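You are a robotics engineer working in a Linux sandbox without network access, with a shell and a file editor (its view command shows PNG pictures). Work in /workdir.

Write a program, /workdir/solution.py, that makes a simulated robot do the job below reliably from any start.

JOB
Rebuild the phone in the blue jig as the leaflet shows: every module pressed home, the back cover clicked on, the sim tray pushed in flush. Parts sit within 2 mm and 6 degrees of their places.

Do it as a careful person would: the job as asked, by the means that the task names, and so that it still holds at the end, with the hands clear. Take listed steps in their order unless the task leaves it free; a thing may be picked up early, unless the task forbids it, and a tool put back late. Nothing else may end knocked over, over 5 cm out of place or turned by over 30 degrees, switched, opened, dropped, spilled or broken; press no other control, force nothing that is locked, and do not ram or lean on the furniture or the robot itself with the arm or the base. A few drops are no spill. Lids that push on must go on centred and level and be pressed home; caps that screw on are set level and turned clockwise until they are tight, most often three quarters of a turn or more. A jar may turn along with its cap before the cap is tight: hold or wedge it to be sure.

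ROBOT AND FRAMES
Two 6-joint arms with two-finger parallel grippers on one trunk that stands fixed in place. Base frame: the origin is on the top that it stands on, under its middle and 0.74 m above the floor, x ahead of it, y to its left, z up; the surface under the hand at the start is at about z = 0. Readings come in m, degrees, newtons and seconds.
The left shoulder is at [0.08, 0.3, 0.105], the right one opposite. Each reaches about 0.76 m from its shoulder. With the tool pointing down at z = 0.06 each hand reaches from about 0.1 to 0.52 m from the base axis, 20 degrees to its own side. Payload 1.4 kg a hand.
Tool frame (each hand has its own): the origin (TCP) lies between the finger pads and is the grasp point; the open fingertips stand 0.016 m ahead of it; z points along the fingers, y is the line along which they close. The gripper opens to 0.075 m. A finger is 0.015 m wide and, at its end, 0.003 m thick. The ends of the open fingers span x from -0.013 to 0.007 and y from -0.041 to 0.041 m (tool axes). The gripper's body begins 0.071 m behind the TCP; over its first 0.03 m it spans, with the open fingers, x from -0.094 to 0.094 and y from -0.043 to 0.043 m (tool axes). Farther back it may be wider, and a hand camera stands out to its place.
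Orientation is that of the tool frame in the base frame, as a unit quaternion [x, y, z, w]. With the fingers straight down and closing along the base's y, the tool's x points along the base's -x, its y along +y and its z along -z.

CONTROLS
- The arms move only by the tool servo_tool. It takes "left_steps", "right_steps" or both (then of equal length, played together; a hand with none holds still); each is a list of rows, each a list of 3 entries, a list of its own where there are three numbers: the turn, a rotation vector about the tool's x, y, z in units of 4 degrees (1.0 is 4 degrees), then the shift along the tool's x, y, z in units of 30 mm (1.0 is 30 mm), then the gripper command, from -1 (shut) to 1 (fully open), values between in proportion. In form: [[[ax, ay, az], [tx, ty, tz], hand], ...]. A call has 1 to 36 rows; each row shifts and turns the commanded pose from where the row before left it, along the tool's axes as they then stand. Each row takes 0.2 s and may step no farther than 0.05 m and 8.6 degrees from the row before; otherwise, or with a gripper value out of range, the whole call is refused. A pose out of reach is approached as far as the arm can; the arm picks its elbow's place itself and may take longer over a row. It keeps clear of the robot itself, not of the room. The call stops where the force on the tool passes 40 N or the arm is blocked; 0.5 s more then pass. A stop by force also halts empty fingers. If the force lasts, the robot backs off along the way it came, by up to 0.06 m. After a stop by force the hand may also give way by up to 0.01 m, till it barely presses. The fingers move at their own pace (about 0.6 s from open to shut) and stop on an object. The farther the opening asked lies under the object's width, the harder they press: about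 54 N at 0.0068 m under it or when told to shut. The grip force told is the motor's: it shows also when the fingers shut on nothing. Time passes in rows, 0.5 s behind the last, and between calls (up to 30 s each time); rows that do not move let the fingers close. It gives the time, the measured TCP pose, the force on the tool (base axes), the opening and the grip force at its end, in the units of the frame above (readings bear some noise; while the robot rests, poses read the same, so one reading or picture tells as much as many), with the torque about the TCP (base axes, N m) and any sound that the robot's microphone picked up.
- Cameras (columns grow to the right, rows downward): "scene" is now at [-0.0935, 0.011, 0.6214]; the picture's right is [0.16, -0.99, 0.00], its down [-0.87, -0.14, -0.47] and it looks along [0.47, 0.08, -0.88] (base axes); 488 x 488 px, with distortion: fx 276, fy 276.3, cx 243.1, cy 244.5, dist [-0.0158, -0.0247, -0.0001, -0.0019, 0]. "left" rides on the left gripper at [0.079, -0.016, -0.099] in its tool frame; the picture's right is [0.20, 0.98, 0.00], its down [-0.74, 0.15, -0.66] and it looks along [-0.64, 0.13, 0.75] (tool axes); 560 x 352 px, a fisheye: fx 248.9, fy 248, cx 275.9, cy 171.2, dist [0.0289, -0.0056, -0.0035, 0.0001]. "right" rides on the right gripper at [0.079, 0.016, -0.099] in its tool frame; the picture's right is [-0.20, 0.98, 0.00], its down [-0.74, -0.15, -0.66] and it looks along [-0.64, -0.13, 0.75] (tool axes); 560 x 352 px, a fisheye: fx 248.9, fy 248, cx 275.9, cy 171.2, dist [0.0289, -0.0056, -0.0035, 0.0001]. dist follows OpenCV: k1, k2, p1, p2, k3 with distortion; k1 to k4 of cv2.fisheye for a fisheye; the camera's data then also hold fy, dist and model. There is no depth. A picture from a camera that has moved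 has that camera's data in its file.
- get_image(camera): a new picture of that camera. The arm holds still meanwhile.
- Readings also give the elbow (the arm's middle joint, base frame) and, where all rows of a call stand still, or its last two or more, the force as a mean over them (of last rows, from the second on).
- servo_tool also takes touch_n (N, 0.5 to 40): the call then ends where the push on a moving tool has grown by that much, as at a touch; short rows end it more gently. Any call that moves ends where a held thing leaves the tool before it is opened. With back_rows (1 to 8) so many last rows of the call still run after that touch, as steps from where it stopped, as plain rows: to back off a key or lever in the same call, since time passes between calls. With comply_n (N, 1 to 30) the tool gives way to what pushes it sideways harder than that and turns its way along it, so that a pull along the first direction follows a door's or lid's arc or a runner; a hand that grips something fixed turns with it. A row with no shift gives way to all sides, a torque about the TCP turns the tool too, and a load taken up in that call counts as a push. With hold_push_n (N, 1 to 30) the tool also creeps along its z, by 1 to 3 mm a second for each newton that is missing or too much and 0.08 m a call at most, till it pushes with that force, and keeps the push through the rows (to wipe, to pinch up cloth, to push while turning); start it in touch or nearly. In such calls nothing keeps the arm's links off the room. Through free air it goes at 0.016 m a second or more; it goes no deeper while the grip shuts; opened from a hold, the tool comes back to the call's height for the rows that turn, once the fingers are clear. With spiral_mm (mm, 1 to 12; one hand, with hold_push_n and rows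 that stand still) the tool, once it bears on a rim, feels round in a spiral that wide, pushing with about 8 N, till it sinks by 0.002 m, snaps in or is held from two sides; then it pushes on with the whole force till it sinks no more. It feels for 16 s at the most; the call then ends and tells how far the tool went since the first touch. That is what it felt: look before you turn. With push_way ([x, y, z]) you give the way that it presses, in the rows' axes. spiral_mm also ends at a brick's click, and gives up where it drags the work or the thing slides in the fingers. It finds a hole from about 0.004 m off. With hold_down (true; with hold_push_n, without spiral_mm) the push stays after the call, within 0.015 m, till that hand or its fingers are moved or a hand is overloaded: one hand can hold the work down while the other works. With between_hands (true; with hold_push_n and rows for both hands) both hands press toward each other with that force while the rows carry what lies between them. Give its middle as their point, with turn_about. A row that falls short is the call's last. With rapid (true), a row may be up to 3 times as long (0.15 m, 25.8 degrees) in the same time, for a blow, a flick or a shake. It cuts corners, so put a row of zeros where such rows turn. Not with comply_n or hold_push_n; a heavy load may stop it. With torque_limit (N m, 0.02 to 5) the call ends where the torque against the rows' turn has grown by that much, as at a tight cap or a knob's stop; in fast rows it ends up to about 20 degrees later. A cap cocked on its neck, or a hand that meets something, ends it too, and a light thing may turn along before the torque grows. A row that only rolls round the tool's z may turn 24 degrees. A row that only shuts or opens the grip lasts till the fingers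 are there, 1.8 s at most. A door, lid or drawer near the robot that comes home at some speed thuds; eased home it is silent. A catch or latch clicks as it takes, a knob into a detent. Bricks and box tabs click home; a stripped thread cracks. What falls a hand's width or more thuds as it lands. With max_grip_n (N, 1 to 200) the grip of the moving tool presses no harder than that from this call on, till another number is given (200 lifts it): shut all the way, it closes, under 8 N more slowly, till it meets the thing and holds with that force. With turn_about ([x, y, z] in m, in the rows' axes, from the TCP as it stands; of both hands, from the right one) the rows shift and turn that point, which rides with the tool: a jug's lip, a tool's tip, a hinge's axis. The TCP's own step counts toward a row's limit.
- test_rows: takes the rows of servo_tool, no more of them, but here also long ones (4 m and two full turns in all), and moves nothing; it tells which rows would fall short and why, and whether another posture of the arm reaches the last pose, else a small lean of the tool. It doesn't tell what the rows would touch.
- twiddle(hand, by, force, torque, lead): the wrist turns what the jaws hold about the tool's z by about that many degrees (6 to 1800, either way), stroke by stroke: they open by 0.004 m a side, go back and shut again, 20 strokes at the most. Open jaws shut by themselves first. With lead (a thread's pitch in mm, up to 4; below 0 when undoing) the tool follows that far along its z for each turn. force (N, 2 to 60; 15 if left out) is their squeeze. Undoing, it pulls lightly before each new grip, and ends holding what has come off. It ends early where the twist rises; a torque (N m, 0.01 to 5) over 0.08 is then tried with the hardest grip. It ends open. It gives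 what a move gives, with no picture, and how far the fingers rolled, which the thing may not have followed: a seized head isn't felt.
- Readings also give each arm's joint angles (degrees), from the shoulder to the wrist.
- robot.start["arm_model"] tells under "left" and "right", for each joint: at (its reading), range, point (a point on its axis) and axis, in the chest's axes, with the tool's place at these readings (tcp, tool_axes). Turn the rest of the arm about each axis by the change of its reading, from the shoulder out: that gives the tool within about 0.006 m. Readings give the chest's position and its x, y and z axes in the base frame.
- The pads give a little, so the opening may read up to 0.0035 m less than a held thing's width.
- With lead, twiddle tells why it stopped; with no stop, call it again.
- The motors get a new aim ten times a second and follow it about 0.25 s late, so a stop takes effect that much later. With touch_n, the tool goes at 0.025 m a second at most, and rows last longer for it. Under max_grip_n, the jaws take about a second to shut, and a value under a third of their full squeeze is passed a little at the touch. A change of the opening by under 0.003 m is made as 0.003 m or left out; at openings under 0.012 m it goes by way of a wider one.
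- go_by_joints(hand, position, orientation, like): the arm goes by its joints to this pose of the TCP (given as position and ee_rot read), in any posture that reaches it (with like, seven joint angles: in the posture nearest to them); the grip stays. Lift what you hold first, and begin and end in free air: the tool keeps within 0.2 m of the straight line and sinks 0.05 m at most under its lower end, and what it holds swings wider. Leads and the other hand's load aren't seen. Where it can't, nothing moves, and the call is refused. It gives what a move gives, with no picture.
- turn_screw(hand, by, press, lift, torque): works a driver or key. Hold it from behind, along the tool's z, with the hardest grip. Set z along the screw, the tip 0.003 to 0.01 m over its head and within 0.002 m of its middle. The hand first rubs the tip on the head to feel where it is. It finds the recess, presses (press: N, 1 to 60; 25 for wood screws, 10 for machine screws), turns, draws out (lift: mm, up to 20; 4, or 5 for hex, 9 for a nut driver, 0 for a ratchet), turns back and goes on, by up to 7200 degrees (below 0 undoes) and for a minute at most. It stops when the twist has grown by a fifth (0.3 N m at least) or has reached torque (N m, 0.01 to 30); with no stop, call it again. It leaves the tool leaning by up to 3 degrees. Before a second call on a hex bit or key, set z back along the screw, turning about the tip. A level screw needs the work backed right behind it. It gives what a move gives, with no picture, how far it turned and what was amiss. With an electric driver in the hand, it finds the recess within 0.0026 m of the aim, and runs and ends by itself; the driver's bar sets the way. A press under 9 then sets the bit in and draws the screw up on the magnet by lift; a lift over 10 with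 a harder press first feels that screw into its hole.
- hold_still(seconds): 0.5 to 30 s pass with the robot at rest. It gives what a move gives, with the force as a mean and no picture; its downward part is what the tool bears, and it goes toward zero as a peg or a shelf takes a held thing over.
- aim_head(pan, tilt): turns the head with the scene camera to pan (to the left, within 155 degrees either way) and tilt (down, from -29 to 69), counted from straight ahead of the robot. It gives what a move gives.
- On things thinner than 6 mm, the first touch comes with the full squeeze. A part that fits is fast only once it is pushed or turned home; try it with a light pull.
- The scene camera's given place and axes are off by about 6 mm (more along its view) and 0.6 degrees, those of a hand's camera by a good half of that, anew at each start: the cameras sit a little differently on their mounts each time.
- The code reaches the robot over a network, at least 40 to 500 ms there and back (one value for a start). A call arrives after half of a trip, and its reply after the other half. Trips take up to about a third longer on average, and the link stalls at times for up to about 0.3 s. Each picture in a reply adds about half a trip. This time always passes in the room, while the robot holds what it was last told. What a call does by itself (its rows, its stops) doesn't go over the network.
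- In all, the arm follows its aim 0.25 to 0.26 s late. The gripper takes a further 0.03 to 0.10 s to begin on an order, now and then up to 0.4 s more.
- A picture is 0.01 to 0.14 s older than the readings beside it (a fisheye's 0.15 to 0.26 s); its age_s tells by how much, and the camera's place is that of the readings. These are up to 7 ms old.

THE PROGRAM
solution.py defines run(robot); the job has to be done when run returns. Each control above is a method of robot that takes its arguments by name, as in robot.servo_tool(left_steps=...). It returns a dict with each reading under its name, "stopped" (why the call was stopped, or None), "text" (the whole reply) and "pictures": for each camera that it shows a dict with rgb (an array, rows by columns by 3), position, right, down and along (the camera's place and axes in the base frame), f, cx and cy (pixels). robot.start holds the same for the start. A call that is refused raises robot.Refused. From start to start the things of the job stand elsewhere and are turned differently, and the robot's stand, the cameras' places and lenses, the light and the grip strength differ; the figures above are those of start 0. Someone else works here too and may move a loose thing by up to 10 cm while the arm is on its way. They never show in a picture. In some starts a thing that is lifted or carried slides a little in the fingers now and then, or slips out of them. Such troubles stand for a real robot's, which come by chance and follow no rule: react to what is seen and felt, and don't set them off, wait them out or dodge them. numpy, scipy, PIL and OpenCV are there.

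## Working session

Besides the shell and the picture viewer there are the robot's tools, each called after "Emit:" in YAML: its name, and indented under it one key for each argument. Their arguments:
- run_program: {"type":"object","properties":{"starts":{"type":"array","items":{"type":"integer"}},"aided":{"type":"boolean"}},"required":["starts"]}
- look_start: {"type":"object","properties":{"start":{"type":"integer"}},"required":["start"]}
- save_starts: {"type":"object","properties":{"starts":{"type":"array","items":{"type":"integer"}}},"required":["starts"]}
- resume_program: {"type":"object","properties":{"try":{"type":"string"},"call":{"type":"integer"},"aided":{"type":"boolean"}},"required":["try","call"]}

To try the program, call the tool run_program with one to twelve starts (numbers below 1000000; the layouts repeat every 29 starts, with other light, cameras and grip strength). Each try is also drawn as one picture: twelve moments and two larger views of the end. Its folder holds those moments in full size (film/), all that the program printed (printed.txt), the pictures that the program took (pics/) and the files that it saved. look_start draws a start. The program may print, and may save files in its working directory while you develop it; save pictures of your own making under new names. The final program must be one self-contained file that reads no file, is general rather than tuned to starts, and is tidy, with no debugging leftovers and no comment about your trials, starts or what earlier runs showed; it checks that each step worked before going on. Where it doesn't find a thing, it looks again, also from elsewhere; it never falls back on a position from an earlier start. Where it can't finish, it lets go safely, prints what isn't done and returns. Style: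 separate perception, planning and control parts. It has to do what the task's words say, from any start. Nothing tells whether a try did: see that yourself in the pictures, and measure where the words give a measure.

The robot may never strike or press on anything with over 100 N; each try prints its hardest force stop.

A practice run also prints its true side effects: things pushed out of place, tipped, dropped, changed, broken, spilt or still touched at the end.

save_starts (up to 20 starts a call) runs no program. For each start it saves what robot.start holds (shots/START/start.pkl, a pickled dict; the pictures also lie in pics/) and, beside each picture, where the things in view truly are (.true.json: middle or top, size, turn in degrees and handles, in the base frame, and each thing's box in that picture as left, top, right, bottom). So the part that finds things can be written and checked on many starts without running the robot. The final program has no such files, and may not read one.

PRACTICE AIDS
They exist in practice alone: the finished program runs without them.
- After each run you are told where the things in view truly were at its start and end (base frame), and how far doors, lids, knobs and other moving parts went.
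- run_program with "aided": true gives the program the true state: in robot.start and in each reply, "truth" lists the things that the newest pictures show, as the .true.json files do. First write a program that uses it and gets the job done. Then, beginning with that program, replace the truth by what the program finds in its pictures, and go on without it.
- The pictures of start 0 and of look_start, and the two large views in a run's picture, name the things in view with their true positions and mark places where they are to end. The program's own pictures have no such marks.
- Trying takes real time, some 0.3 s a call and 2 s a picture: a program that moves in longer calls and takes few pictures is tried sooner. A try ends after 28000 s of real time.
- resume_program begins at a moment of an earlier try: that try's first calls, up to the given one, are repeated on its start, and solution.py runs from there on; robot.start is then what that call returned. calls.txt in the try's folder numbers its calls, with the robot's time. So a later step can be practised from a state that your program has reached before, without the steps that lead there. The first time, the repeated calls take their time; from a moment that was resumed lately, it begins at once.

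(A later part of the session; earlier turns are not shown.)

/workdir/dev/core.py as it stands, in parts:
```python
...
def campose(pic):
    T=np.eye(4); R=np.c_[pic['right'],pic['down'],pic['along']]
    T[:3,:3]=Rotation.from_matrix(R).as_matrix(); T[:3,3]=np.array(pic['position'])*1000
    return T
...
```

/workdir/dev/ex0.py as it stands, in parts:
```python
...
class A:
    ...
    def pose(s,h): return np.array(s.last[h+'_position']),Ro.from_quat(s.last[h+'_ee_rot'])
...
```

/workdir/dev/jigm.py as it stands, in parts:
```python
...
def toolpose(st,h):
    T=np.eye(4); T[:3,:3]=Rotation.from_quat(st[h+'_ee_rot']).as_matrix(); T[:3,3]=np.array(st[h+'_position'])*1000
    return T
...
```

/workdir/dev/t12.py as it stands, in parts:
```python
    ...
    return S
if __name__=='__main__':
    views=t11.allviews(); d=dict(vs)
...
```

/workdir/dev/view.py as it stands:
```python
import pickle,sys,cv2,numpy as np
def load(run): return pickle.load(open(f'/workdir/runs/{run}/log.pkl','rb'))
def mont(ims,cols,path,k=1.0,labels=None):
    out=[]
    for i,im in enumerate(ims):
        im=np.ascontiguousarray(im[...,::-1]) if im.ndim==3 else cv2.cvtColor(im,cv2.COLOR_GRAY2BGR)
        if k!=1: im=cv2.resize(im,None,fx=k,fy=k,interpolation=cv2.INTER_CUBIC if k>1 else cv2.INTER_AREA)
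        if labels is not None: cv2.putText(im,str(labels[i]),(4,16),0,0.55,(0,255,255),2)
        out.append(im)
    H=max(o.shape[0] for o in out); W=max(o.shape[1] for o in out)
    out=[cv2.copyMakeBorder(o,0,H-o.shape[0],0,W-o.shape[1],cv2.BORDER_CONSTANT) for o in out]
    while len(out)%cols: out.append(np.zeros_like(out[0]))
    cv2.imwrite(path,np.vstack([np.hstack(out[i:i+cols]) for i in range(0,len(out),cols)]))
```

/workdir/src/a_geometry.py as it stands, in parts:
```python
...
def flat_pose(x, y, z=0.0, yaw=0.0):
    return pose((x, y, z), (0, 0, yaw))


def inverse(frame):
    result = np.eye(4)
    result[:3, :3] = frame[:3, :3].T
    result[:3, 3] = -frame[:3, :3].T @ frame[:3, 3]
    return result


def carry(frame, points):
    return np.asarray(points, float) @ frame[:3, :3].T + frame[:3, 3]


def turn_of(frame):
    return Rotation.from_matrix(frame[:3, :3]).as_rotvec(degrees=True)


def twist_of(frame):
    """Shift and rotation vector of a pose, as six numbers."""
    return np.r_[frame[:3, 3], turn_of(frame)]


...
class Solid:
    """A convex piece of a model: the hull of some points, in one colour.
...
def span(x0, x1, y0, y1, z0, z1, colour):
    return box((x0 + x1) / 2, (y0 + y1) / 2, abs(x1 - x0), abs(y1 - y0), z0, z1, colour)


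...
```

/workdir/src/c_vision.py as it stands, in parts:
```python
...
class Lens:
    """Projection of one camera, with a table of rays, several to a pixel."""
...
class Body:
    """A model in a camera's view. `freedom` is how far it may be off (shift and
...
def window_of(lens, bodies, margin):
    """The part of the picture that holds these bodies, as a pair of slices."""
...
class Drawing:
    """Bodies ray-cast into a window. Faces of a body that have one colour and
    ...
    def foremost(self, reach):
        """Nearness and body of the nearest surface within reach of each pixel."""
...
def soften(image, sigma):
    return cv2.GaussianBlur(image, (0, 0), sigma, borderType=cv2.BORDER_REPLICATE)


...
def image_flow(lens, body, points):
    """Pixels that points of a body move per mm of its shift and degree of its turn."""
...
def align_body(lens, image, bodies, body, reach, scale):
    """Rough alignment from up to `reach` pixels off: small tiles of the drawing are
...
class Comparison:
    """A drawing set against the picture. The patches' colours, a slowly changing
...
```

```bash
cd /workdir/dev && cat > kin.py <<'E'
from core import *
class Chain:
    def __init__(s,m):
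        k=[0,1,3,4,5,6]; s.k=k
        s.at=np.array(m['at'])[k]; s.p=np.array(m['point'])[k]*1000+[0,0,105]; a=np.array(m['axis'])[k]; s.a=a/np.linalg.norm(a,axis=1,keepdims=True)
        s.T=np.eye(4); s.T[:3,:3]=Rotation.from_matrix(np.array(m['tool_axes']).T).as_matrix(); s.T[:3,3]=np.array(m['tcp'])*1000+[0,0,105]
    def fk(s,q,full=False):
        T=np.eye(4); fr=[]
        for p,a,d in zip(s.p,s.a,q-s.at):
            fr.append((carry(T,p),T[:3,:3]@a))
            R=pose(turn=a*d); R[:3,3]=p-R[:3,:3]@p; T=T@R
        return (T@s.T,fr) if full else T@s.T
    def grav(s,q):
        T,fr=s.fk(q,True); pts=[f[0] for f in fr]+[T[:3,3]]
        masses=[(1,(pts[1]+pts[2])/2,1.4),(2,(pts[2]+pts[3])/2,1.0),(3,(pts[3]+pts[4])/2,0.45),(4,pts[5],0.4),(5,carry(T,[15,0,-95]),0.6)]
        return np.array([sum(np.cross(c-p,[0,0,-9.8*m])@a for l,c,m in masses if l>=j)/1000 for j,(p,a) in enumerate(fr)])
if __name__=='__main__':
  K=pickle.load(open('kin.pkl','rb'))
  for run,h in ((1,'left'),(0,'left'),(0,'right')):
    V=[o for o in K if o['run']==run and o['h']==h and o['match']>0.7]; ch=Chain(V[0]['model'])
    print('==',run,h,len(V))
    e=np.array([twist_of(inverse(o['tool'])@ch.fk(o['q'][ch.k])) for o in V]); print('fk vs reading: mean',e.mean(0),'sd',e.std(0))
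    e=np.array([ch.fk(o['q'][ch.k])[:3,3]-o['tool'][:3,3] for o in V]); print('   base mean',e.mean(0),'sd',e.std(0))
    X0=inverse(V[0]['tool'])@V[0]['cam']
    obj0={'jig':(268,120,0) if run else (318,20,0),'brd':(344,253,2),'mod':(339,-194,16)}; objs=sorted({o['obj'] for o in V})
    for o in V: o['g']=ch.grav(o['q'][ch.k]); o['F']=inverse(ch.fk(o['q'][ch.k]))@o['tool']
    for name,sg in (('offs',dict(o=2,c=0,b=0,base=0)),('offs+sag',dict(o=2,c=1,b=0,base=0)),('offs+sag+base',dict(o=2,c=1,b=0,base=1)),('offs+sag+play',dict(o=2,c=1,b=1,base=0)),('all',dict(o=2,c=1,b=1,base=1))):
        def res(x,raw=False):
            off,c,b,X,B=x[:6]*sg['o'],x[6:12]*sg['c'],x[12:18]*sg['b'],x[18:24]*[3,3,3,.5,.5,.5],x[24:30]*[2,2,2,.5,.5,.5]*sg['base']; r=[]
            for o in V:
                k=objs.index(o['obj']); O=np.array(obj0[o['obj']])+x[30+3*k:33+3*k]*0.5
                q=o['q'][ch.k]; T=pose(B[:3],B[3:])@ch.fk(q+off+c*o['g']+b*np.tanh(o['g']/0.05))@o['F']
                cam=flat_pose(O[0],O[1],0,O[2])@inverse(o['T'])
                Tm=cam@inverse(X0@pose(X[:3],X[3:]))
                r.append(np.r_[Tm[:3,3]-T[:3,3],turn_of(Tm@inverse(T))])
            r=np.array(r)
            if raw: return r,off,c,b,X,B
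            return np.r_[(r/[.3,.3,.3,.15,.15,.15]).ravel(),x]
        s=least_squares(res,np.zeros(30+3*len(objs))); r,off,c,b,X,B=res(s.x,True)
        print(name,'rms',r.std(0),'\n   off',off,'c',c,'b',b,'X',X,'B',B)
    if run==1:
        for o,rr in zip(V,r): print(o['i'],o['q'][ch.k],o['g'],rr)
E
OMP_NUM_THREADS=1 timeout 560 python kin.py
```

```text
== 1 left 34
fk vs reading: mean [-0.09  0.03 -0.03  0.    0.02 -0.01] sd [0.28 0.22 0.18 0.07 0.06 0.07]
   base mean [0.05 0.   0.05] sd [0.24 0.26 0.2 ]
offs rms [0.48 0.46 0.56 0.11 0.15 0.19] 
   off [ 1.12 -0.54  0.85 -2.69  0.54  1.82] c [ 0.  0. -0.  0.  0.  0.] b [-0. -0. -0.  0. -0.  0.] X [ 2.33 -0.14  3.36  0.03  0.46  0.  ] B [-0. -0. -0. -0.  0.  0.]
offs+sag rms [0.56 0.47 0.47 0.16 0.16 0.18] 
   off [ 1.09 -1.35  1.74 -2.73  0.5   1.72] c [ 0.    0.08 -0.11  0.23  0.36  0.06] b [ 0.  0.  0. -0. -0. -0.] X [ 2.25 -0.14  3.27  0.06  0.46  0.  ] B [-0. -0. -0.  0.  0. -0.]
offs+sag+base rms [0.41 0.38 0.14 0.08 0.12 0.14] 
   off [ 0.95  0.98 -0.23 -2.93 -0.16  1.89] c [-0.    0.02  0.13  0.02  0.5   0.01] b [ 0.  0. -0. -0.  0. -0.] X [ 2.46 -1.58  4.07  0.1   0.55  0.09] B [-2.76  1.66  1.71 -0.16 -1.23  0.93]
offs+sag+play rms [0.56 0.46 0.48 0.16 0.17 0.18] 
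   off [ 1.09 -1.09  1.44 -2.74  0.5   1.71] c [ 0.    0.08 -0.12  0.28 -0.04  0.02] b [-0.   -0.27  0.36 -0.01  0.08  0.47] X [ 2.23 -0.12  3.26  0.06  0.46 -0.  ] B [ 0. -0. -0.  0. -0. -0.]
all rms [0.39 0.38 0.14 0.08 0.13 0.14] 
   off [ 0.94  0.81 -0.22 -2.92 -0.16  1.87] c [-0.    0.02  0.14 -0.14  0.26  0.01] b [-0.    0.2  -0.05  0.06  0.07  0.16] X [ 2.46 -1.68  4.1   0.11  0.56  0.1 ] B [-2.74  1.59  1.96 -0.2  -1.28  0.92]
100 [ 32.2  16.8 100.6  62.2  90.   32.3] [ 0.    6.84  4.49 -0.2   0.18 -0.  ] [ 0.06  0.04  0.05 -0.03  0.17 -0.05]
101 [ 29.   11.  109.1  60.5  90.   29.2] [ 0.    5.95  4.4  -0.23  0.17  0.  ] [-0.24 -0.68  0.24 -0.   -0.11 -0.12]
102 [38.8 18.1 99.5 62.1 90.3 38.8] [ 0.    7.04  4.51 -0.17  0.21  0.  ] [ 0.39  0.26 -0.03 -0.04 -0.03  0.02]
103 [ 38.4   0.9 119.2  40.  105.4  35.7] [0.   5.07 4.95 0.32 0.04 0.  ] [-0.19 -0.55  0.16 -0.03  0.12 -0.05]
104 [ 37.  -15.2 135.4  26.2 112.8  30.1] [ 0.    3.12  5.26  0.64 -0.05  0.  ] [ 0.26 -0.46 -0.15 -0.01  0.26 -0.38]
105 [ 49.5  -1.8 123.5  29.8 119.1  41.8] [ 0.    4.89  5.15  0.56 -0.06  0.  ] [ 0.7   0.36  0.    0.06 -0.09 -0.06]
106 [ 61.7 -27.  150.1  30.6 128.3  52.3] [ 0.    1.4   5.1   0.55 -0.12 -0.  ] [-0.52  0.29 -0.03 -0.02 -0.33  0.14]
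107 [ 55.8 -23.3 145.6  36.8 118.9  50.7] [ 0.    1.76  4.98  0.41 -0.03  0.  ] [-0.67  0.05  0.05 -0.12 -0.09 -0.05]
108 [ 35.7   9.  107.3  63.4  89.8  35.7] [ 0.    5.79  4.52 -0.19  0.2  -0.  ] [-0.55 -0.15  0.44 -0.04 -0.16 -0.15]
109 [40.5 20.  96.9 63.3 90.1 -4.5] [ 0.    7.22  4.43 -0.26 -0.03  0.  ] [ 0.58  0.34  0.02 -0.11 -0.01  0.23]
110 [ 44.1   6.8 113.9  59.2  89.6 -45.7] [ 0.    5.42  4.46 -0.15 -0.24 -0.  ] [0.61 0.39 0.11 0.13 0.17 0.3 ]
111 [ 53.9  18.8  98.3  62.7  90.1 -36. ] [ 0.    7.13  4.5  -0.19 -0.21  0.  ] [-0.12  0.17 -0.12 -0.18 -0.38  0.16]
112 [ 36.7  -5.2 125.5  40.9  66.5 -49.3] [ 0.    4.24  4.97  0.35 -0.02 -0.  ] [-0.36 -0.38 -0.12  0.03 -0.05 -0.02]
113 [ 48.5   4.2 117.   35.3  70.5 -37.6] [ 0.    5.62  5.02  0.42 -0.01  0.  ] [-0.3   0.05  0.11 -0.11 -0.14  0.21]
114 [ 57.4   3.  117.5  59.5  89.9 -77.5] [ 0.    5.05  4.63  0.01 -0.34 -0.  ] [-0.07 -0.03 -0.07 -0.02  0.06  0.06]
115 [  44.2    2.9  115.9   68.3   66.4 -107.5] [ 0.    5.07  4.66  0.   -0.08  0.  ] [-0.2  -0.3   0.08  0.09 -0.07 -0.29]
116 [ 42.1  11.6 104.5  64.1  89.8  -8.3] [ 0.    6.09  4.45 -0.26 -0.05 -0.  ] [-0.25 -0.65  0.38 -0.05 -0.11 -0.03]
117 [ 26.    4.1 116.5  59.5  90.2  85.9] [0.   5.26 4.67 0.06 0.34 0.  ] [-0.02 -0.19 -0.04  0.27 -0.01  0.02]
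118 [ 40.8   7.6 111.   70.9 112.9 113.1] [ 0.    5.71  4.63 -0.03  0.07  0.  ] [ 0.67 -0.13 -0.03 -0.11 -0.04  0.08]
119 [ 33.6  13.1 104.6  62.   90.2  33.5] [ 0.    6.33  4.48 -0.19  0.19 -0.  ] [-0.56 -0.45  0.04 -0.07  0.02 -0.09]
120 [ 33.3  13.9 103.7  62.4  90.1  33.3] [ 0.    6.44  4.48 -0.2   0.19  0.  ] [-0.19 -0.22  0.04 -0.05 -0.01 -0.14]
121 [ 33.4  13.8 104.   62.4  90.1  33.3] [ 0.    6.41  4.47 -0.21  0.19  0.  ] [-0.04  0.05 -0.23 -0.04  0.07 -0.02]
122 [ 32.9  13.4 104.6  62.   89.9  32.9] [ 0.    6.36  4.47 -0.2   0.19 -0.  ] [-0.33 -0.35 -0.08  0.06  0.04 -0.15]
123 [ 33.2  13.4 104.6  62.   89.9  33.2] [ 0.    6.36  4.47 -0.2   0.19 -0.  ] [ 0.28  0.53 -0.08  0.03  0.04  0.08]
124 [ 33.2  13.6 105.6  60.3  89.9  33.2] [ 0.    6.37  4.46 -0.19  0.19 -0.  ] [ 0.11  0.26 -0.05  0.13  0.06  0.05]
125 [ 33.3  14.1 104.9  61.5  89.9  33.4] [ 0.    6.42  4.44 -0.21  0.19  0.  ] [ 0.62  0.87 -0.15 -0.05  0.08  0.12]
126 [ 33.3  14.2 104.6  61.7  89.9  33.4] [ 0.    6.44  4.44 -0.21  0.19  0.  ] [ 0.5   0.41 -0.13 -0.07  0.05  0.11]
127 [ 33.3  13.7 105.2  61.   89.9  33.4] [ 0.    6.38  4.45 -0.2   0.19 -0.  ] [ 0.26  0.3  -0.16 -0.01  0.06  0.01]
128 [ 33.3  13.5 105.5  60.9  89.9  33.4] [ 0.    6.35  4.45 -0.2   0.19 -0.  ] [-0.12  0.3  -0.16  0.08  0.01  0.02]
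129 [ 33.6  13.7 105.3  61.2  90.2  33.7] [ 0.    6.37  4.45 -0.21  0.19  0.  ] [ 0.29  0.52 -0.1  -0.01  0.06  0.05]
130 [ 33.5  13.  101.8  65.5  89.9  33.3] [ 0.    6.35  4.52 -0.21  0.19  0.  ] [-0.   -0.07  0.03  0.06  0.14 -0.01]
131 [ 33.5  13.1 105.6  60.7  89.9  33.4] [ 0.    6.32  4.47 -0.19  0.19 -0.  ] [-0.22 -0.06 -0.07  0.03  0.01 -0.04]
132 [ 30.4  12.  107.7  60.9  90.   30.7] [ 0.    6.1   4.41 -0.23  0.18  0.  ] [-0.62 -0.67 -0.01  0.03 -0.01 -0.11]
133 [ 33.4  13.4 105.7  60.8  89.9  33. ] [ 0.    6.34  4.45 -0.2   0.19 -0.  ] [0.16 0.17 0.1  0.   0.03 0.04]
== 0 left 21
fk vs reading: mean [-0.06 -0.12 -0.04 -0.   -0.01  0.02] sd [0.26 0.22 0.18 0.07 0.06 0.06]
   base mean [-0.02 -0.11  0.03] sd [0.22 0.25 0.2 ]
offs rms [0.6  0.76 0.71 0.24 0.26 0.19] 
   off [ 0.13  0.25  0.31  1.05  1.45 -1.66] c [-0.  0. -0. -0.  0. -0.] b [ 0.  0. -0.  0. -0.  0.] X [ 3.35  3.67 -5.17 -0.03  0.55  0.24] B [ 0.  0. -0.  0. -0. -0.]
offs+sag rms [0.58 0.51 0.65 0.21 0.23 0.19] 
   off [ 0.21  0.74 -3.09  1.84  1.46 -1.56] c [ 0.   -0.01  0.5   0.23 -1.62 -0.04] b [-0. -0. -0.  0.  0.  0.] X [ 3.66  1.97 -3.09 -0.24  0.4   0.23] B [-0. -0.  0.  0.  0.  0.]
offs+sag+base rms [0.31 0.38 0.29 0.16 0.2  0.15] 
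   off [-0.61 -0.15  1.09  1.37  1.27 -1.64] c [-0.    0.02 -0.1   0.72 -0.14 -0.05] b [-0. -0.  0.  0. -0. -0.] X [ 3.55  1.95 -3.39 -0.05  0.41  0.22] B [ 3.19 -0.82 -0.92  0.2  -0.46 -1.06]
offs+sag+play rms [0.58 0.51 0.65 0.21 0.22 0.19] 
   off [ 0.21  0.62 -2.49  1.82  1.46 -1.55] c [ 0.   -0.01  0.51  0.31 -1.74 -0.01] b [-0.    0.16 -0.62 -0.06 -0.01 -0.23] X [ 3.68  2.08 -3.1  -0.28  0.39  0.23] B [-0.  0.  0.  0.  0.  0.]
all rms [0.31 0.37 0.29 0.16 0.19 0.15] 
   off [-0.61 -0.08  0.87  1.3   1.27 -1.64] c [ 0.    0.02 -0.09  0.76 -0.32 -0.02] b [-0.   -0.02  0.22 -0.04  0.03 -0.33] X [ 3.54  1.99 -3.38 -0.08  0.41  0.22] B [ 3.17 -0.82 -0.65  0.2  -0.45 -1.05]
== 0 right 17
fk vs reading: mean [-0.04  0.02 -0.02 -0.01 -0.03 -0.02] sd [0.13 0.19 0.2  0.07 0.05 0.06]
   base mean [0.03 0.   0.02] sd [0.15 0.17 0.2 ]
offs rms [0.62 0.54 1.81 0.24 0.43 0.16] 
   off [ 1.41  0.12  0.31 -4.24 -0.25  2.37] c [-0.  0.  0.  0.  0.  0.] b [ 0. -0.  0. -0.  0.  0.] X [  0.27   2.52 -15.79  -0.82  -0.     0.28] B [ 0. -0. -0.  0. -0. -0.]
offs+sag rms [0.66 0.83 0.91 0.45 0.39 0.16] 
   off [ 1.49 -5.05  2.72 -4.12 -0.09  2.66] c [-0.    0.33 -0.14  1.2   2.74  0.07] b [-0. -0. -0. -0. -0. -0.] X [ -0.27  -1.   -11.72   0.04  -0.07   0.29] B [-0. -0. -0. -0.  0. -0.]
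offs+sag+base rms [0.46 0.45 0.21 0.13 0.14 0.14] 
   off [ 1.98 -1.    0.34 -3.97 -0.73  2.54] c [ 0.    0.08 -0.1   0.93  0.6   0.01] b [ 0.  0. -0. -0.  0.  0.] X [ -0.28   0.24 -12.52  -0.2    0.01   0.21] B [-6.1  -1.28 -2.89 -0.55 -0.37 -1.96]
offs+sag+play rms [0.66 0.76 0.91 0.46 0.38 0.15] 
   off [ 1.49 -4.05  2.08 -4.2  -0.08  2.68] c [ 0.    0.33 -0.09  1.41  2.99  0.02] b [ 0.   -1.01  0.52 -0.19 -0.22  0.37] X [ -0.23  -0.65 -11.66  -0.12  -0.05   0.31] B [-0.  0. -0.  0.  0. -0.]
all rms [0.43 0.42 0.22 0.13 0.11 0.14] 
   off [ 2.02 -0.75  0.23 -4.28 -0.72  2.54] c [-0.    0.07 -0.04  1.07  0.48 -0.01] b [ 0.   -0.19  0.06 -0.14 -0.03 -0.17] X [ -0.26   0.32 -12.44  -0.27   0.02   0.22] B [-6.07 -1.59 -1.61 -0.56 -0.34 -1.96]
```

```bash
cd /workdir/dev && cat > t14.py <<'E'
from view import *
L=load('004_start1')['log']; M=load('005_start17')['log']
ims=[];lab=[]
for l in [L[i] for i in (28,30,32,33)]+[M[i] for i in (40,42,44,46)]:
    im=l['pic']['rgb'][::-1,::-1][20:260,110:490]
    ims.append(((im/255.)**0.55*255).astype(np.uint8)); lab.append('%s %.1f'%(l['h'],l['st'][l['h']+'_opening']*1000))
mont(ims,2,'/tmp/a.png',2.2,lab)
E
python t14.py
```

```text
(no output)
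```

View /tmp/a.png

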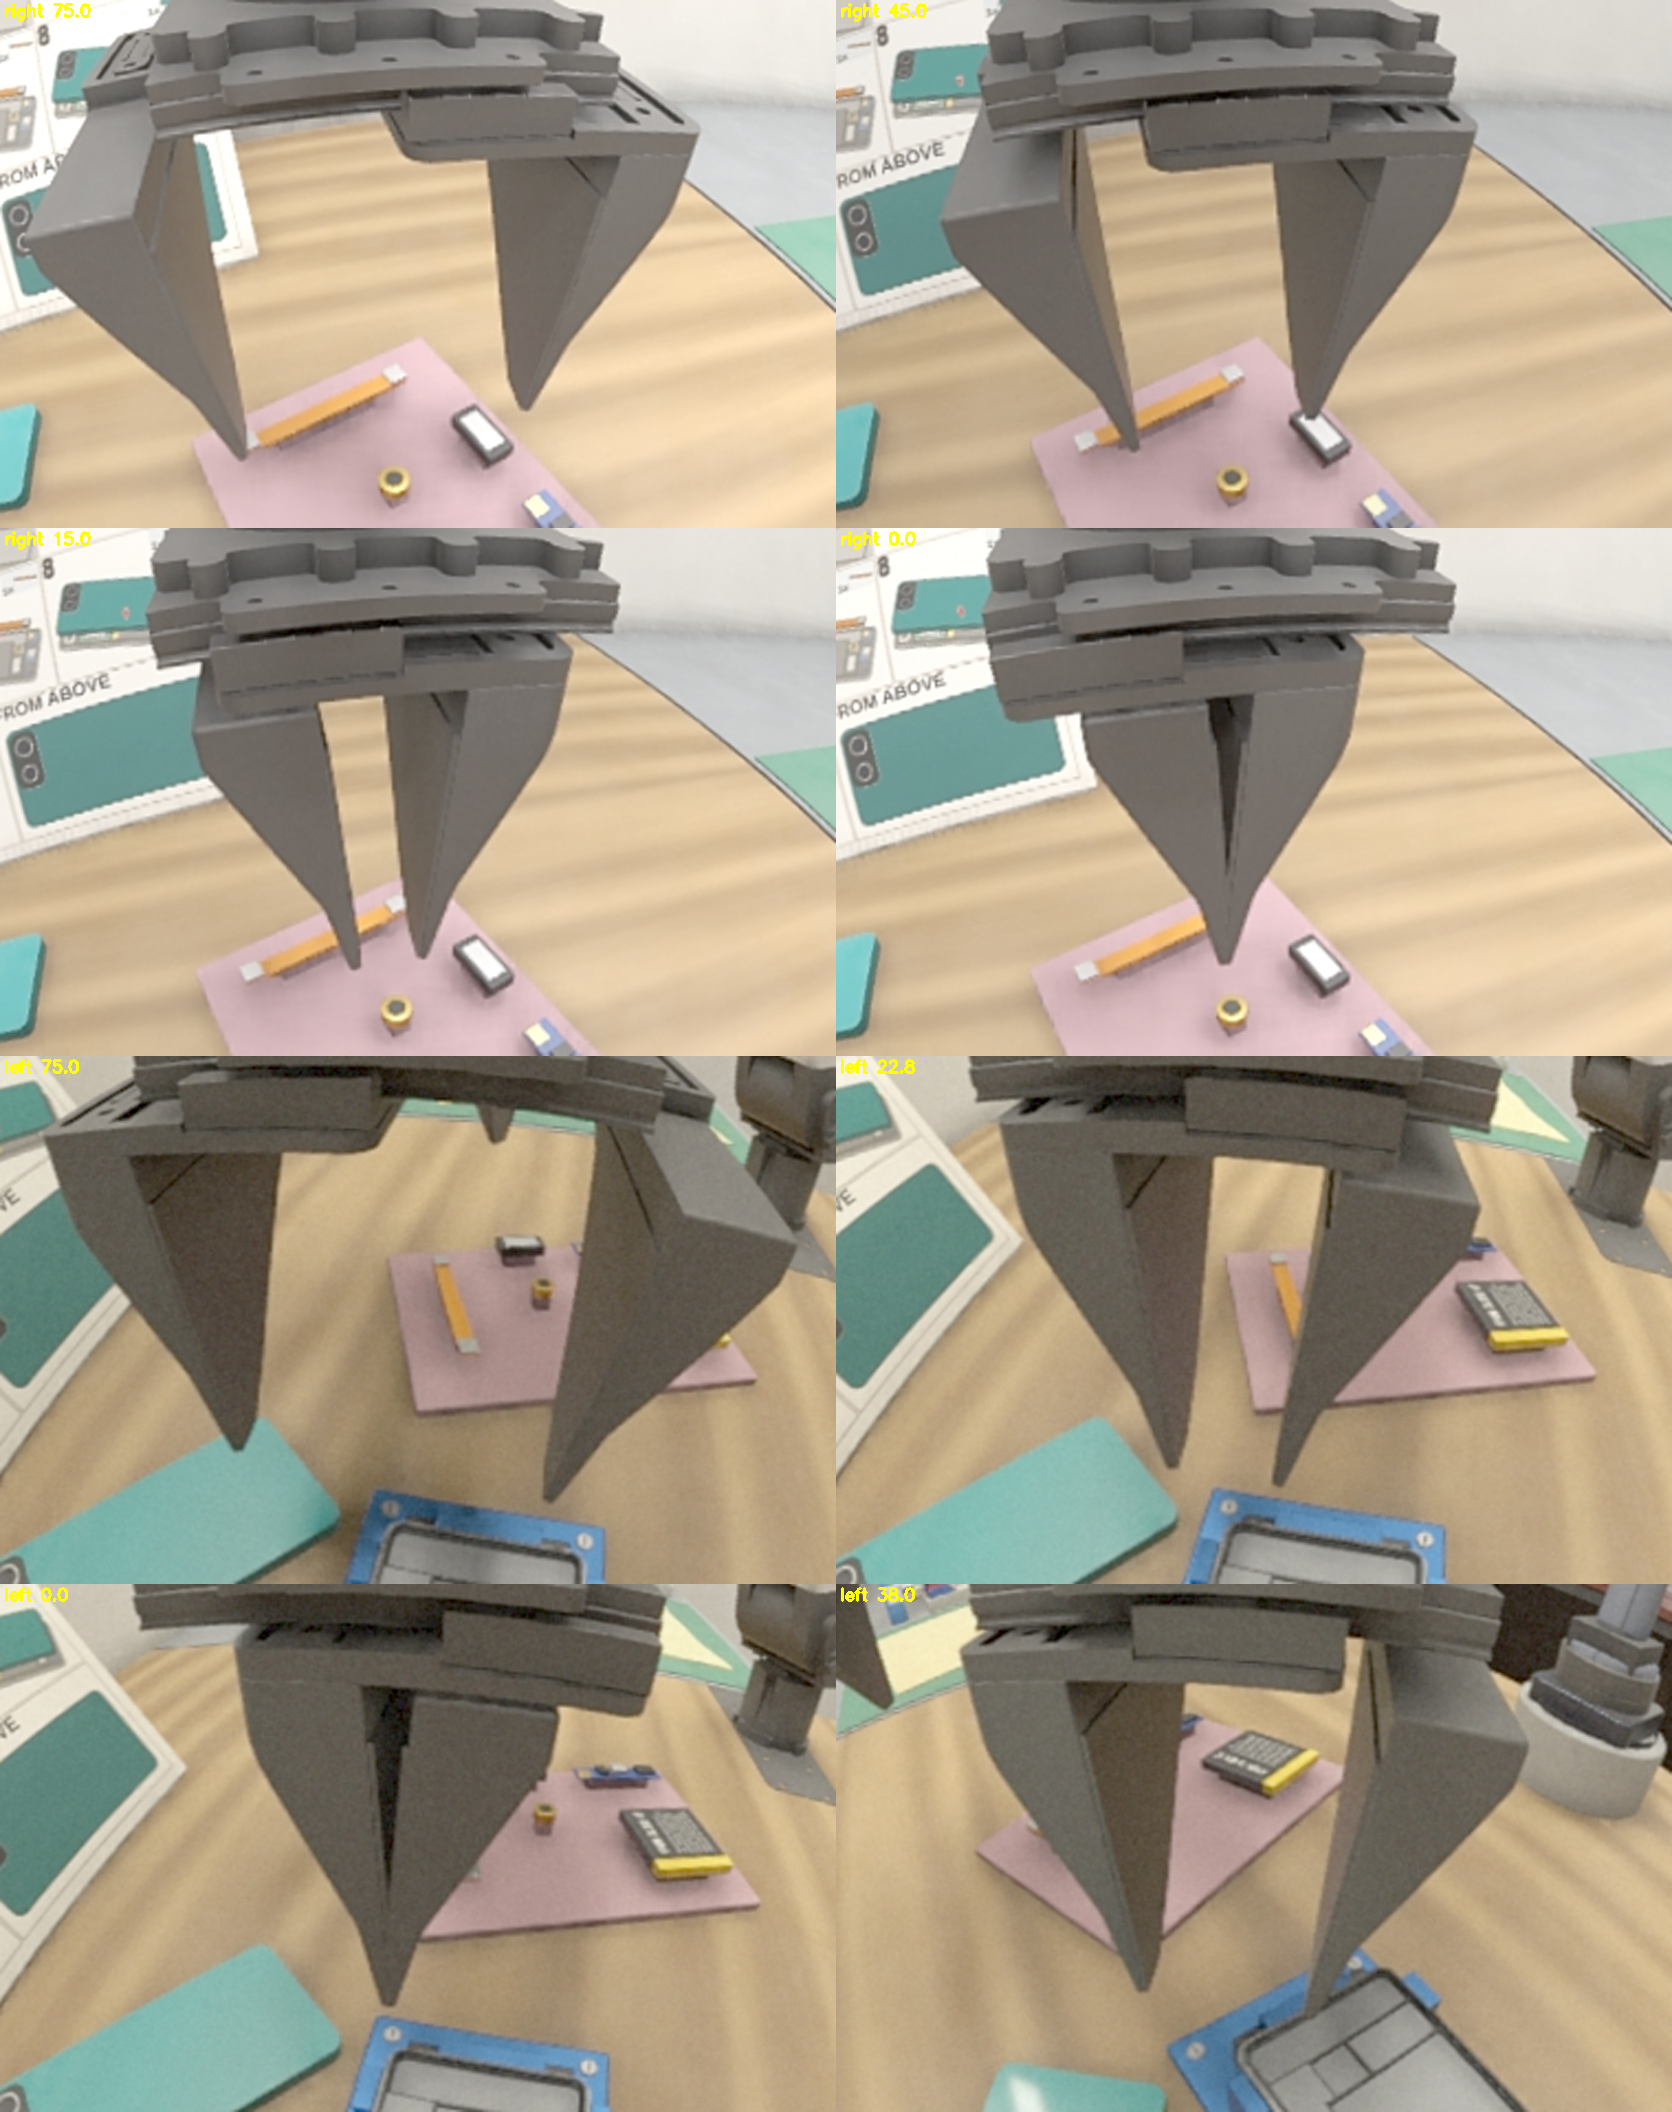

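```bash
cd /workdir/dev && cat > fing.py <<'E'
from jigm import *
import multiprocessing as mp
cv2.setNumThreads(1)
FP=dict(a0=-3,b0=3,i0=0,t0=2,z1=0,a1=-7,b1=7,i1=0,t1=6,a2=-20,b2=20,i2=1,t2=19,c1=0,c2=0,c0=0)
def fmodel(p,op):
    g=type('P',(),p); out=[]
    def sec(z,a,b,i,t,c): return [(a,i,z),(b,i,z),(a+c,t,z),(b-c,t,z)]
    s0=sec(16,g.a0,g.b0,g.i0,g.t0,g.c0); s1=sec(g.z1,g.a1,g.b1,g.i1,g.t1,g.c1); s2=sec(-35,g.a2,g.b2,g.i2,g.t2,g.c2)
    for s in (1,-1):
        for pts in (s0+s1,s1+s2):
            out.append(Solid((np.array(pts)+[0,op/2,0])*[s,s,1],'finger'))
    return out
HIDE=[span(-40,40,-80,80,-60,-33,'finger')]
def work(vi):
    v=G['views'][vi]; lens=v['lens']; P=G['P']; T=G['X'][v['cam']]
    b=Body(fmodel(P,v['op']),T,None,(0,0,10)); hide=Body(HIDE,T,mask=True)
    w=window_of(lens,[b],5); st=Comparison(lens,v['img'],[b,hide],w); cmap=dict(zip(st.drawing.keys,st.colours)); gain=np.median(st.colours/st.drawing.colours,0)
    def paint(S):
        d=Drawing(lens,[Body(S,T),hide],w); return soften(d.paint(np.array([cmap.get(k,c*gain) for k,c in zip(d.keys,d.colours)])),0.7)
    V=st.valid; cols=[((paint(fmodel({**P,n:P[n]+.2},v['op']))-paint(fmodel({**P,n:P[n]-.2},v['op'])))/.4*st.light)[V] for n in G['names']]
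    near,owner=st.drawing.foremost(3); pts=lens.pixel_rays[w][V]/np.maximum(near[V],1e-3)[:,None]
    J=np.concatenate([np.stack(cols,-1),-(st.slope[V]@image_flow(lens,b,pts))],-1); Jw=(J*(st.weight[V]/4)[:,None,None]).reshape(-1,J.shape[-1])
    ss=np.stack(np.gradient(st.seen,axis=(1,0)),-1)[V]
    return Jw.T@J.reshape(-1,J.shape[-1]),Jw.T@st.error[V].ravel(),(ss*st.slope[V]).sum()/np.linalg.norm(ss)/np.linalg.norm(st.slope[V])
G={}
if __name__=='__main__':
    Lens.FINE=3
    L=load('004_start1')['log']; M=load('005_start17')['log']; lens=Lens(L[0]['pic']); views=[]; X={}; X0={}
    for cam,ls in (('r1',[L[i] for i in range(28,34)]),('l17',[M[i] for i in (40,42,44,46,48,52)]),('l1',[L[i] for i in (34,38,42)]),('r17',[M[i] for i in (39,43)])):
        for l in ls: views.append(dict(cam=cam,lens=lens,img=l['pic']['rgb'].astype(np.float32),op=l['st'][l['h']+'_opening']*1000))
        X0[cam]=inverse(campose(l['pic']))@toolpose(l['st'],l['h'])
        v=views[-len(ls)]; b=Body(fmodel(FP,v['op']),X0[cam].copy(),(5,5,5,.3,.3,.3),(0,0,10)); hide=Body(HIDE,b.pose,mask=True)
        print(cam,[align_body(lens,v['img'],[b,hide],b,r,k) for r,k in ((24,2),(6,1))],twist_of(inverse(X0[cam])@b.pose)); X[cam]=b.pose
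    P=dict(FP); names=[n for n in P if n!='i0']; cams=list(X); nd=len(names)
    for it in range(22):
        G.update(views=views,P=P,X=X,names=names)
        with mp.Pool(2) as pool: res=pool.map(work,range(len(views)))
        N=nd+6*len(cams); H=np.zeros((N,N)); g=np.zeros(N)
        for v,(h,gg,m) in zip(views,res):
            ix=np.r_[np.arange(nd),nd+6*cams.index(v['cam'])+np.arange(6)]; H[np.ix_(ix,ix)]+=h; g[ix]+=gg
        pr=np.r_[np.full(nd,1.0),np.tile([.1,.1,.1,10,10,10],len(cams))]
        off=np.r_[np.zeros(nd),np.concatenate([twist_of(inverse(X0[c]@pose((0,0,10)))@X[c]@pose((0,0,10))) for c in cams])]
        dx=np.linalg.solve(H+np.diag(pr),1.5*g-pr*off)
        for k,n in enumerate(names): P[n]=round(float(P[n]+np.clip(dx[k],-1,1)),2)
        for n in ('c0','c1','c2'): P[n]=max(P[n],0.25)
        for k,c in enumerate(cams): s=dx[nd+6*k:][:6]; X[c]=X[c]@pose((0,0,10))@pose(s[:3],s[3:])@pose((0,0,-10))
        print(it,'%.3f'%np.mean([r[2] for r in res]),'%.2f'%abs(dx).max(),flush=True)
    print(P)
    for c in cams: print(c,twist_of(inverse(X0[c])@X[c]),'cam in tool',inverse(X[c])[:3,3])
    pickle.dump((P,X),open('fv.pkl','wb'))
    ims=[]
    for v in (views[0],views[3],views[6],views[8]):
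        b=Body(fmodel(P,v['op']),X[v['cam']]); w=(slice(110,300),slice(130,430)); s=Comparison(lens,v['img'],[b,Body(HIDE,b.pose,mask=True)],w)
        ims+=[((a.clip(0,255)/255)**.55*255).astype(np.uint8)[::-1,::-1] for a in (s.seen,s.model)]
    mont(ims,2,'/tmp/a.png',2.5)
E
OMP_NUM_THREADS=1 timeout 560 python fing.py
```

```text
r1 [0.0, 0.0] [0. 0. 0. 0. 0. 0.]
l17 [0.0, 0.0] [0. 0. 0. 0. 0. 0.]
l1 [0.0, 0.0] [0. 0. 0. 0. 0. 0.]
r17 [0.0, 0.0] [0. 0. 0. 0. 0. 0.]
0 nan 0.00
1 nan 0.00
2 nan 0.00
3 nan 0.00
4 nan 0.00
5 nan 0.00
6 nan 0.00
7 nan 0.00
8 nan 0.00
9 nan 0.00
10 nan 0.00
11 nan 0.00
12 nan 0.00
13 nan 0.00
14 nan 0.00
15 nan 0.00
16 nan 0.00
17 nan 0.00
18 nan 0.00
19 nan 0.00
20 nan 0.00
21 nan 0.00
{'a0': -3.0, 'b0': 3.0, 'i0': 0, 't0': 2.0, 'z1': 0.0, 'a1': -7.0, 'b1': 7.0, 'i1': 0.0, 't1': 6.0, 'a2': -20.0, 'b2': 20.0, 'i2': 1.0, 't2': 19.0, 'c1': 0.25, 'c2': 0.25, 'c0': 0.25}
r1 [ 0.  0. -0.  0.  0.  0.] cam in tool [ 75.92  16.32 -96.37]
l17 [ 0.  0. -0.  0.  0.  0.] cam in tool [  77.92  -16.25 -100.1 ]
l1 [0. 0. 0. 0. 0. 0.] cam in tool [ 79.2  -17.73 -99.95]
r17 [0. 0. 0. 0. 0. 0.] cam in tool [ 78.19  17.23 -99.62]/workdir/dev/fing.py:24: RuntimeWarning: invalid value encountered in scalar divide
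  return Jw.T@J.reshape(-1,J.shape[-1]),Jw.T@st.error[V].ravel(),(ss*st.slope[V]).sum()/np.linalg.norm(ss)/np.linalg.norm(st.slope[V])
/workdir/dev/fing.py:24: RuntimeWarning: invalid value encountered in scalar divide
  return Jw.T@J.reshape(-1,J.shape[-1]),Jw.T@st.error[V].ravel(),(ss*st.slope[V]).sum()/np.linalg.norm(ss)/np.linalg.norm(st.slope[V])
/workdir/dev/fing.py:24: RuntimeWarning: invalid value encountered in scalar divide
  return Jw.T@J.reshape(-1,J.shape[-1]),Jw.T@st.error[V].ravel(),(ss*st.slope[V]).sum()/np.linalg.norm(ss)/np.linalg.norm(st.slope[V])
/workdir/dev/fing.py:24: RuntimeWarning: invalid value encountered in scalar divide
  return Jw.T@J.reshape(-1,J.shape[-1]),Jw.T@st.error[V].ravel(),(ss*st.slope[V]).sum()/np.linalg.norm(ss)/np.linalg.norm(st.slope[V])
/workdir/dev/fing.py:24: RuntimeWarning: invalid value encountered in scalar divide
  return Jw.T@J.reshape(-1,J.shape[-1]),Jw.T@st.error[V].ravel(),(ss*st.slope[V]).sum()/np.linalg.norm(ss)/np.linalg.norm(st.slope[V])
/workdir/dev/fing.py:24: RuntimeWarning: invalid value encountered in scalar divide
  return Jw.T@J.reshape(-1,J.shape[-1]),Jw.T@st.error[V].ravel(),(ss*st.slope[V]).sum()/np.linalg.norm(ss)/np.linalg.norm(st.slope[V])
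/workdir/dev/fing.py:24: RuntimeWarning: invalid value encountered in scalar divide
  return Jw.T@J.reshape(-1,J.shape[-1]),Jw.T@st.error[V].ravel(),(ss*st.slope[V]).sum()/np.linalg.norm(ss)/np.linalg.norm(st.slope[V])
/workdir/dev/fing.py:24: RuntimeWarning: invalid value encountered in scalar divide
  return Jw.T@J.reshape(-1,J.shape[-1]),Jw.T@st.error[V].ravel(),(ss*st.slope[V]).sum()/np.linalg.norm(ss)/np.linalg.norm(st.slope[V])
/workdir/dev/fing.py:24: RuntimeWarning: invalid value encountered in scalar divide
  return Jw.T@J.reshape(-1,J.shape[-1]),Jw.T@st.error[V].ravel(),(ss*st.slope[V]).sum()/np.linalg.norm(ss)/np.linalg.norm(st.slope[V])
/workdir/dev/fing.py:24: RuntimeWarning: invalid value encountered in scalar divide
  return Jw.T@J.reshape(-1,J.shape[-1]),Jw.T@st.error[V].ravel(),(ss*st.slope[V]).sum()/np.linalg.norm(ss)/np.linalg.norm(st.slope[V])
/workdir/dev/fing.py:24: RuntimeWarning: invalid value encountered in scalar divide
  return Jw.T@J.reshape(-1,J.shape[-1]),Jw.T@st.error[V].ravel(),(ss*st.slope[V]).sum()/np.linalg.norm(ss)/np.linalg.norm(st.slope[V])
/workdir/dev/fing.py:24: RuntimeWarning: invalid value encountered in scalar divide
  return Jw.T@J.reshape(-1,J.shape[-1]),Jw.T@st.error[V].ravel(),(ss*st.slope[V]).sum()/np.linalg.norm(ss)/np.linalg.norm(st.slope[V])
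/workdir/dev/fing.py:24: RuntimeWarning: invalid value encountered in scalar divide
  return Jw.T@J.reshape(-1,J.shape[-1]),Jw.T@st.error[V].ravel(),(ss*st.slope[V]).sum()/np.linalg.norm(ss)/np.linalg.norm(st.slope[V])
/workdir/dev/fing.py:24: RuntimeWarning: invalid value encountered in scalar divide
  return Jw.T@J.reshape(-1,J.shape[-1]),Jw.T@st.error[V].ravel(),(ss*st.slope[V]).sum()/np.linalg.norm(ss)/np.linalg.norm(st.slope[V])
/workdir/dev/fing.py:24: RuntimeWarning: invalid value encountered in scalar divide
  return Jw.T@J.reshape(-1,J.shape[-1]),Jw.T@st.error[V].ravel(),(ss*st.slope[V]).sum()/np.linalg.norm(ss)/np.linalg.norm(st.slope[V])
/workdir/dev/fing.py:24: RuntimeWarning: invalid value encountered in scalar divide
  return Jw.T@J.reshape(-1,J.shape[-1]),Jw.T@st.error[V].ravel(),(ss*st.slope[V]).sum()/np.linalg.norm(ss)/np.linalg.norm(st.slope[V])
/workdir/dev/fing.py:24: RuntimeWarning: invalid value encountered in scalar divide
  return Jw.T@J.reshape(-1,J.shape[-1]),Jw.T@st.error[V].ravel(),(ss*st.slope[V]).sum()/np.linalg.norm(ss)/np.linalg.norm(st.slope[V])
/workdir/dev/fing.py:24: RuntimeWarning: invalid value encountered in scalar divide
  return Jw.T@J.reshape(-1,J.shape[-1]),Jw.T@st.error[V].ravel(),(ss*st.slope[V]).sum()/np.linalg.norm(ss)/np.linalg.norm(st.slope[V])
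/workdir/dev/fing.py:24: RuntimeWarning: invalid value encountered in scalar divide
  return Jw.T@J.reshape(-1,J.shape[-1]),Jw.T@st.error[V].ravel(),(ss*st.slope[V]).sum()/np.linalg.norm(ss)/np.linalg.norm(st.slope[V])
/workdir/dev/fing.py:24: RuntimeWarning: invalid value encountered in scalar divide
  return Jw.T@J.reshape(-1,J.shape[-1]),Jw.T@st.error[V].ravel(),(ss*st.slope[V]).sum()/np.linalg.norm(ss)/np.linalg.norm(st.slope[V])
/workdir/dev/fing.py:24: RuntimeWarning: invalid value encountered in scalar divide
  return Jw.T@J.reshape(-1,J.shape[-1]),Jw.T@st.error[V].ravel(),(ss*st.slope[V]).sum()/np.linalg.norm(ss)/np.linalg.norm(st.slope[V])
/workdir/dev/fing.py:24: RuntimeWarning: invalid value encountered in scalar divide
  return Jw.T@J.reshape(-1,J.shape[-1]),Jw.T@st.error[V].ravel(),(ss*st.slope[V]).sum()/np.linalg.norm(ss)/np.linalg.norm(st.slope[V])
/workdir/dev/fing.py:24: RuntimeWarning: invalid value encountered in scalar divide
  return Jw.T@J.reshape(-1,J.shape[-1]),Jw.T@st.error[V].ravel(),(ss*st.slope[V]).sum()/np.linalg.norm(ss)/np.linalg.norm(st.slope[V])
/workdir/dev/fing.py:24: RuntimeWarning: invalid value encountered in scalar divide
  return Jw.T@J.reshape(-1,J.shape[-1]),Jw.T@st.error[V].ravel(),(ss*st.slope[V]).sum()/np.linalg.norm(ss)/np.linalg.norm(st.slope[V])
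/workdir/dev/fing.py:24: RuntimeWarning: invalid value encountered in scalar divide
  return Jw.T@J.reshape(-1,J.shape[-1]),Jw.T@st.error[V].ravel(),(ss*st.slope[V]).sum()/np.linalg.norm(ss)/np.linalg.norm(st.slope[V])
/workdir/dev/fing.py:24: RuntimeWarning: invalid value encountered in scalar divide
  return Jw.T@J.reshape(-1,J.shape[-1]),Jw.T@st.error[V].ravel(),(ss*st.slope[V]).sum()/np.linalg.norm(ss)/np.linalg.norm(st.slope[V])
/workdir/dev/fing.py:24: RuntimeWarning: invalid value encountered in scalar divide
  return Jw.T@J.reshape(-1,J.shape[-1]),Jw.T@st.error[V].ravel(),(ss*st.slope[V]).sum()/np.linalg.norm(ss)/np.linalg.norm(st.slope[V])
/workdir/dev/fing.py:24: RuntimeWarning: invalid value encountered in scalar divide
  return Jw.T@J.reshape(-1,J.shape[-1]),Jw.T@st.error[V].ravel(),(ss*st.slope[V]).sum()/np.linalg.norm(ss)/np.linalg.norm(st.slope[V])
/workdir/dev/fing.py:24: RuntimeWarning: invalid value encountered in scalar divide
  return Jw.T@J.reshape(-1,J.shape[-1]),Jw.T@st.error[V].ravel(),(ss*st.slope[V]).sum()/np.linalg.norm(ss)/np.linalg.norm(st.slope[V])
/workdir/dev/fing.py:24: RuntimeWarning: invalid value encountered in scalar divide
  return Jw.T@J.reshape(-1,J.shape[-1]),Jw.T@st.error[V].ravel(),(ss*st.slope[V]).sum()/np.linalg.norm(ss)/np.linalg.norm(st.slope[V])
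/workdir/dev/fing.py:24: RuntimeWarning: invalid value encountered in scalar divide
  return Jw.T@J.reshape(-1,J.shape[-1]),Jw.T@st.error[V].ravel(),(ss*st.slope[V]).sum()/np.linalg.norm(ss)/np.linalg.norm(st.slope[V])
/workdir/dev/fing.py:24: RuntimeWarning: invalid value encountered in scalar divide
  return Jw.T@J.reshape(-1,J.shape[-1]),Jw.T@st.error[V].ravel(),(ss*st.slope[V]).sum()/np.linalg.norm(ss)/np.linalg.norm(st.slope[V])
/workdir/dev/fing.py:24: RuntimeWarning: invalid value encountered in scalar divide
  return Jw.T@J.reshape(-1,J.shape[-1]),Jw.T@st.error[V].ravel(),(ss*st.slope[V]).sum()/np.linalg.norm(ss)/np.linalg.norm(st.slope[V])
/workdir/dev/fing.py:24: RuntimeWarning: invalid value encountered in scalar divide
  return Jw.T@J.reshape(-1,J.shape[-1]),Jw.T@st.error[V].ravel(),(ss*st.slope[V]).sum()/np.linalg.norm(ss)/np.linalg.norm(st.slope[V])
/workdir/dev/fing.py:24: RuntimeWarning: invalid value encountered in scalar divide
  return Jw.T@J.reshape(-1,J.shape[-1]),Jw.T@st.error[V].ravel(),(ss*st.slope[V]).sum()/np.linalg.norm(ss)/np.linalg.norm(st.slope[V])
/workdir/dev/fing.py:24: RuntimeWarning: invalid value encountered in scalar divide
  return Jw.T@J.reshape(-1,J.shape[-1]),Jw.T@st.error[V].ravel(),(ss*st.slope[V]).sum()/np.linalg.norm(ss)/np.linalg.norm(st.slope[V])
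/workdir/dev/fing.py:24: RuntimeWarning: invalid value encountered in scalar divide
  return Jw.T@J.reshape(-1,J.shape[-1]),Jw.T@st.error[V].ravel(),(ss*st.slope[V]).sum()/np.linalg.norm(ss)/np.linalg.norm(st.slope[V])
/workdir/dev/fing.py:24: RuntimeWarning: invalid value encountered in scalar divide
  return Jw.T@J.reshape(-1,J.shape[-1]),Jw.T@st.error[V].ravel(),(ss*st.slope[V]).sum()/np.linalg.norm(ss)/np.linalg.norm(st.slope[V])
/workdir/dev/fing.py:24: RuntimeWarning: invalid value encountered in scalar divide
  return Jw.T@J.reshape(-1,J.shape[-1]),Jw.T@st.error[V].ravel(),(ss*st.slope[V]).sum()/np.linalg.norm(ss)/np.linalg.norm(st.slope[V])
/workdir/dev/fing.py:24: RuntimeWarning: invalid value encountered in scalar divide
  return Jw.T@J.reshape(-1,J.shape[-1]),Jw.T@st.error[V].ravel(),(ss*st.slope[V]).sum()/np.linalg.norm(ss)/np.linalg.norm(st.slope[V])
/workdir/dev/fing.py:24: RuntimeWarning: invalid value encountered in scalar divide
  return Jw.T@J.reshape(-1,J.shape[-1]),Jw.T@st.error[V].ravel(),(ss*st.slope[V]).sum()/np.linalg.norm(ss)/np.linalg.norm(st.slope[V])
/workdir/dev/fing.py:24: RuntimeWarning: invalid value encountered in scalar divide
  return Jw.T@J.reshape(-1,J.shape[-1]),Jw.T@st.error[V].ravel(),(ss*st.slope[V]).sum()/np.linalg.norm(ss)/np.linalg.norm(st.slope[V])
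/workdir/dev/fing.py:24: RuntimeWarning: invalid value encountered in scalar divide
  return Jw.T@J.reshape(-1,J.shape[-1]),Jw.T@st.error[V].ravel(),(ss*st.slope[V]).sum()/np.linalg.norm(ss)/np.linalg.norm(st.slope[V])
/workdir/dev/fing.py:24: RuntimeWarning: invalid value encountered in scalar divide
  return Jw.T@J.reshape(-1,J.shape[-1]),Jw.T@st.error[V].ravel(),(ss*st.slope[V]).sum()/np.linalg.norm(ss)/np.linalg.norm(st.slope[V])
```

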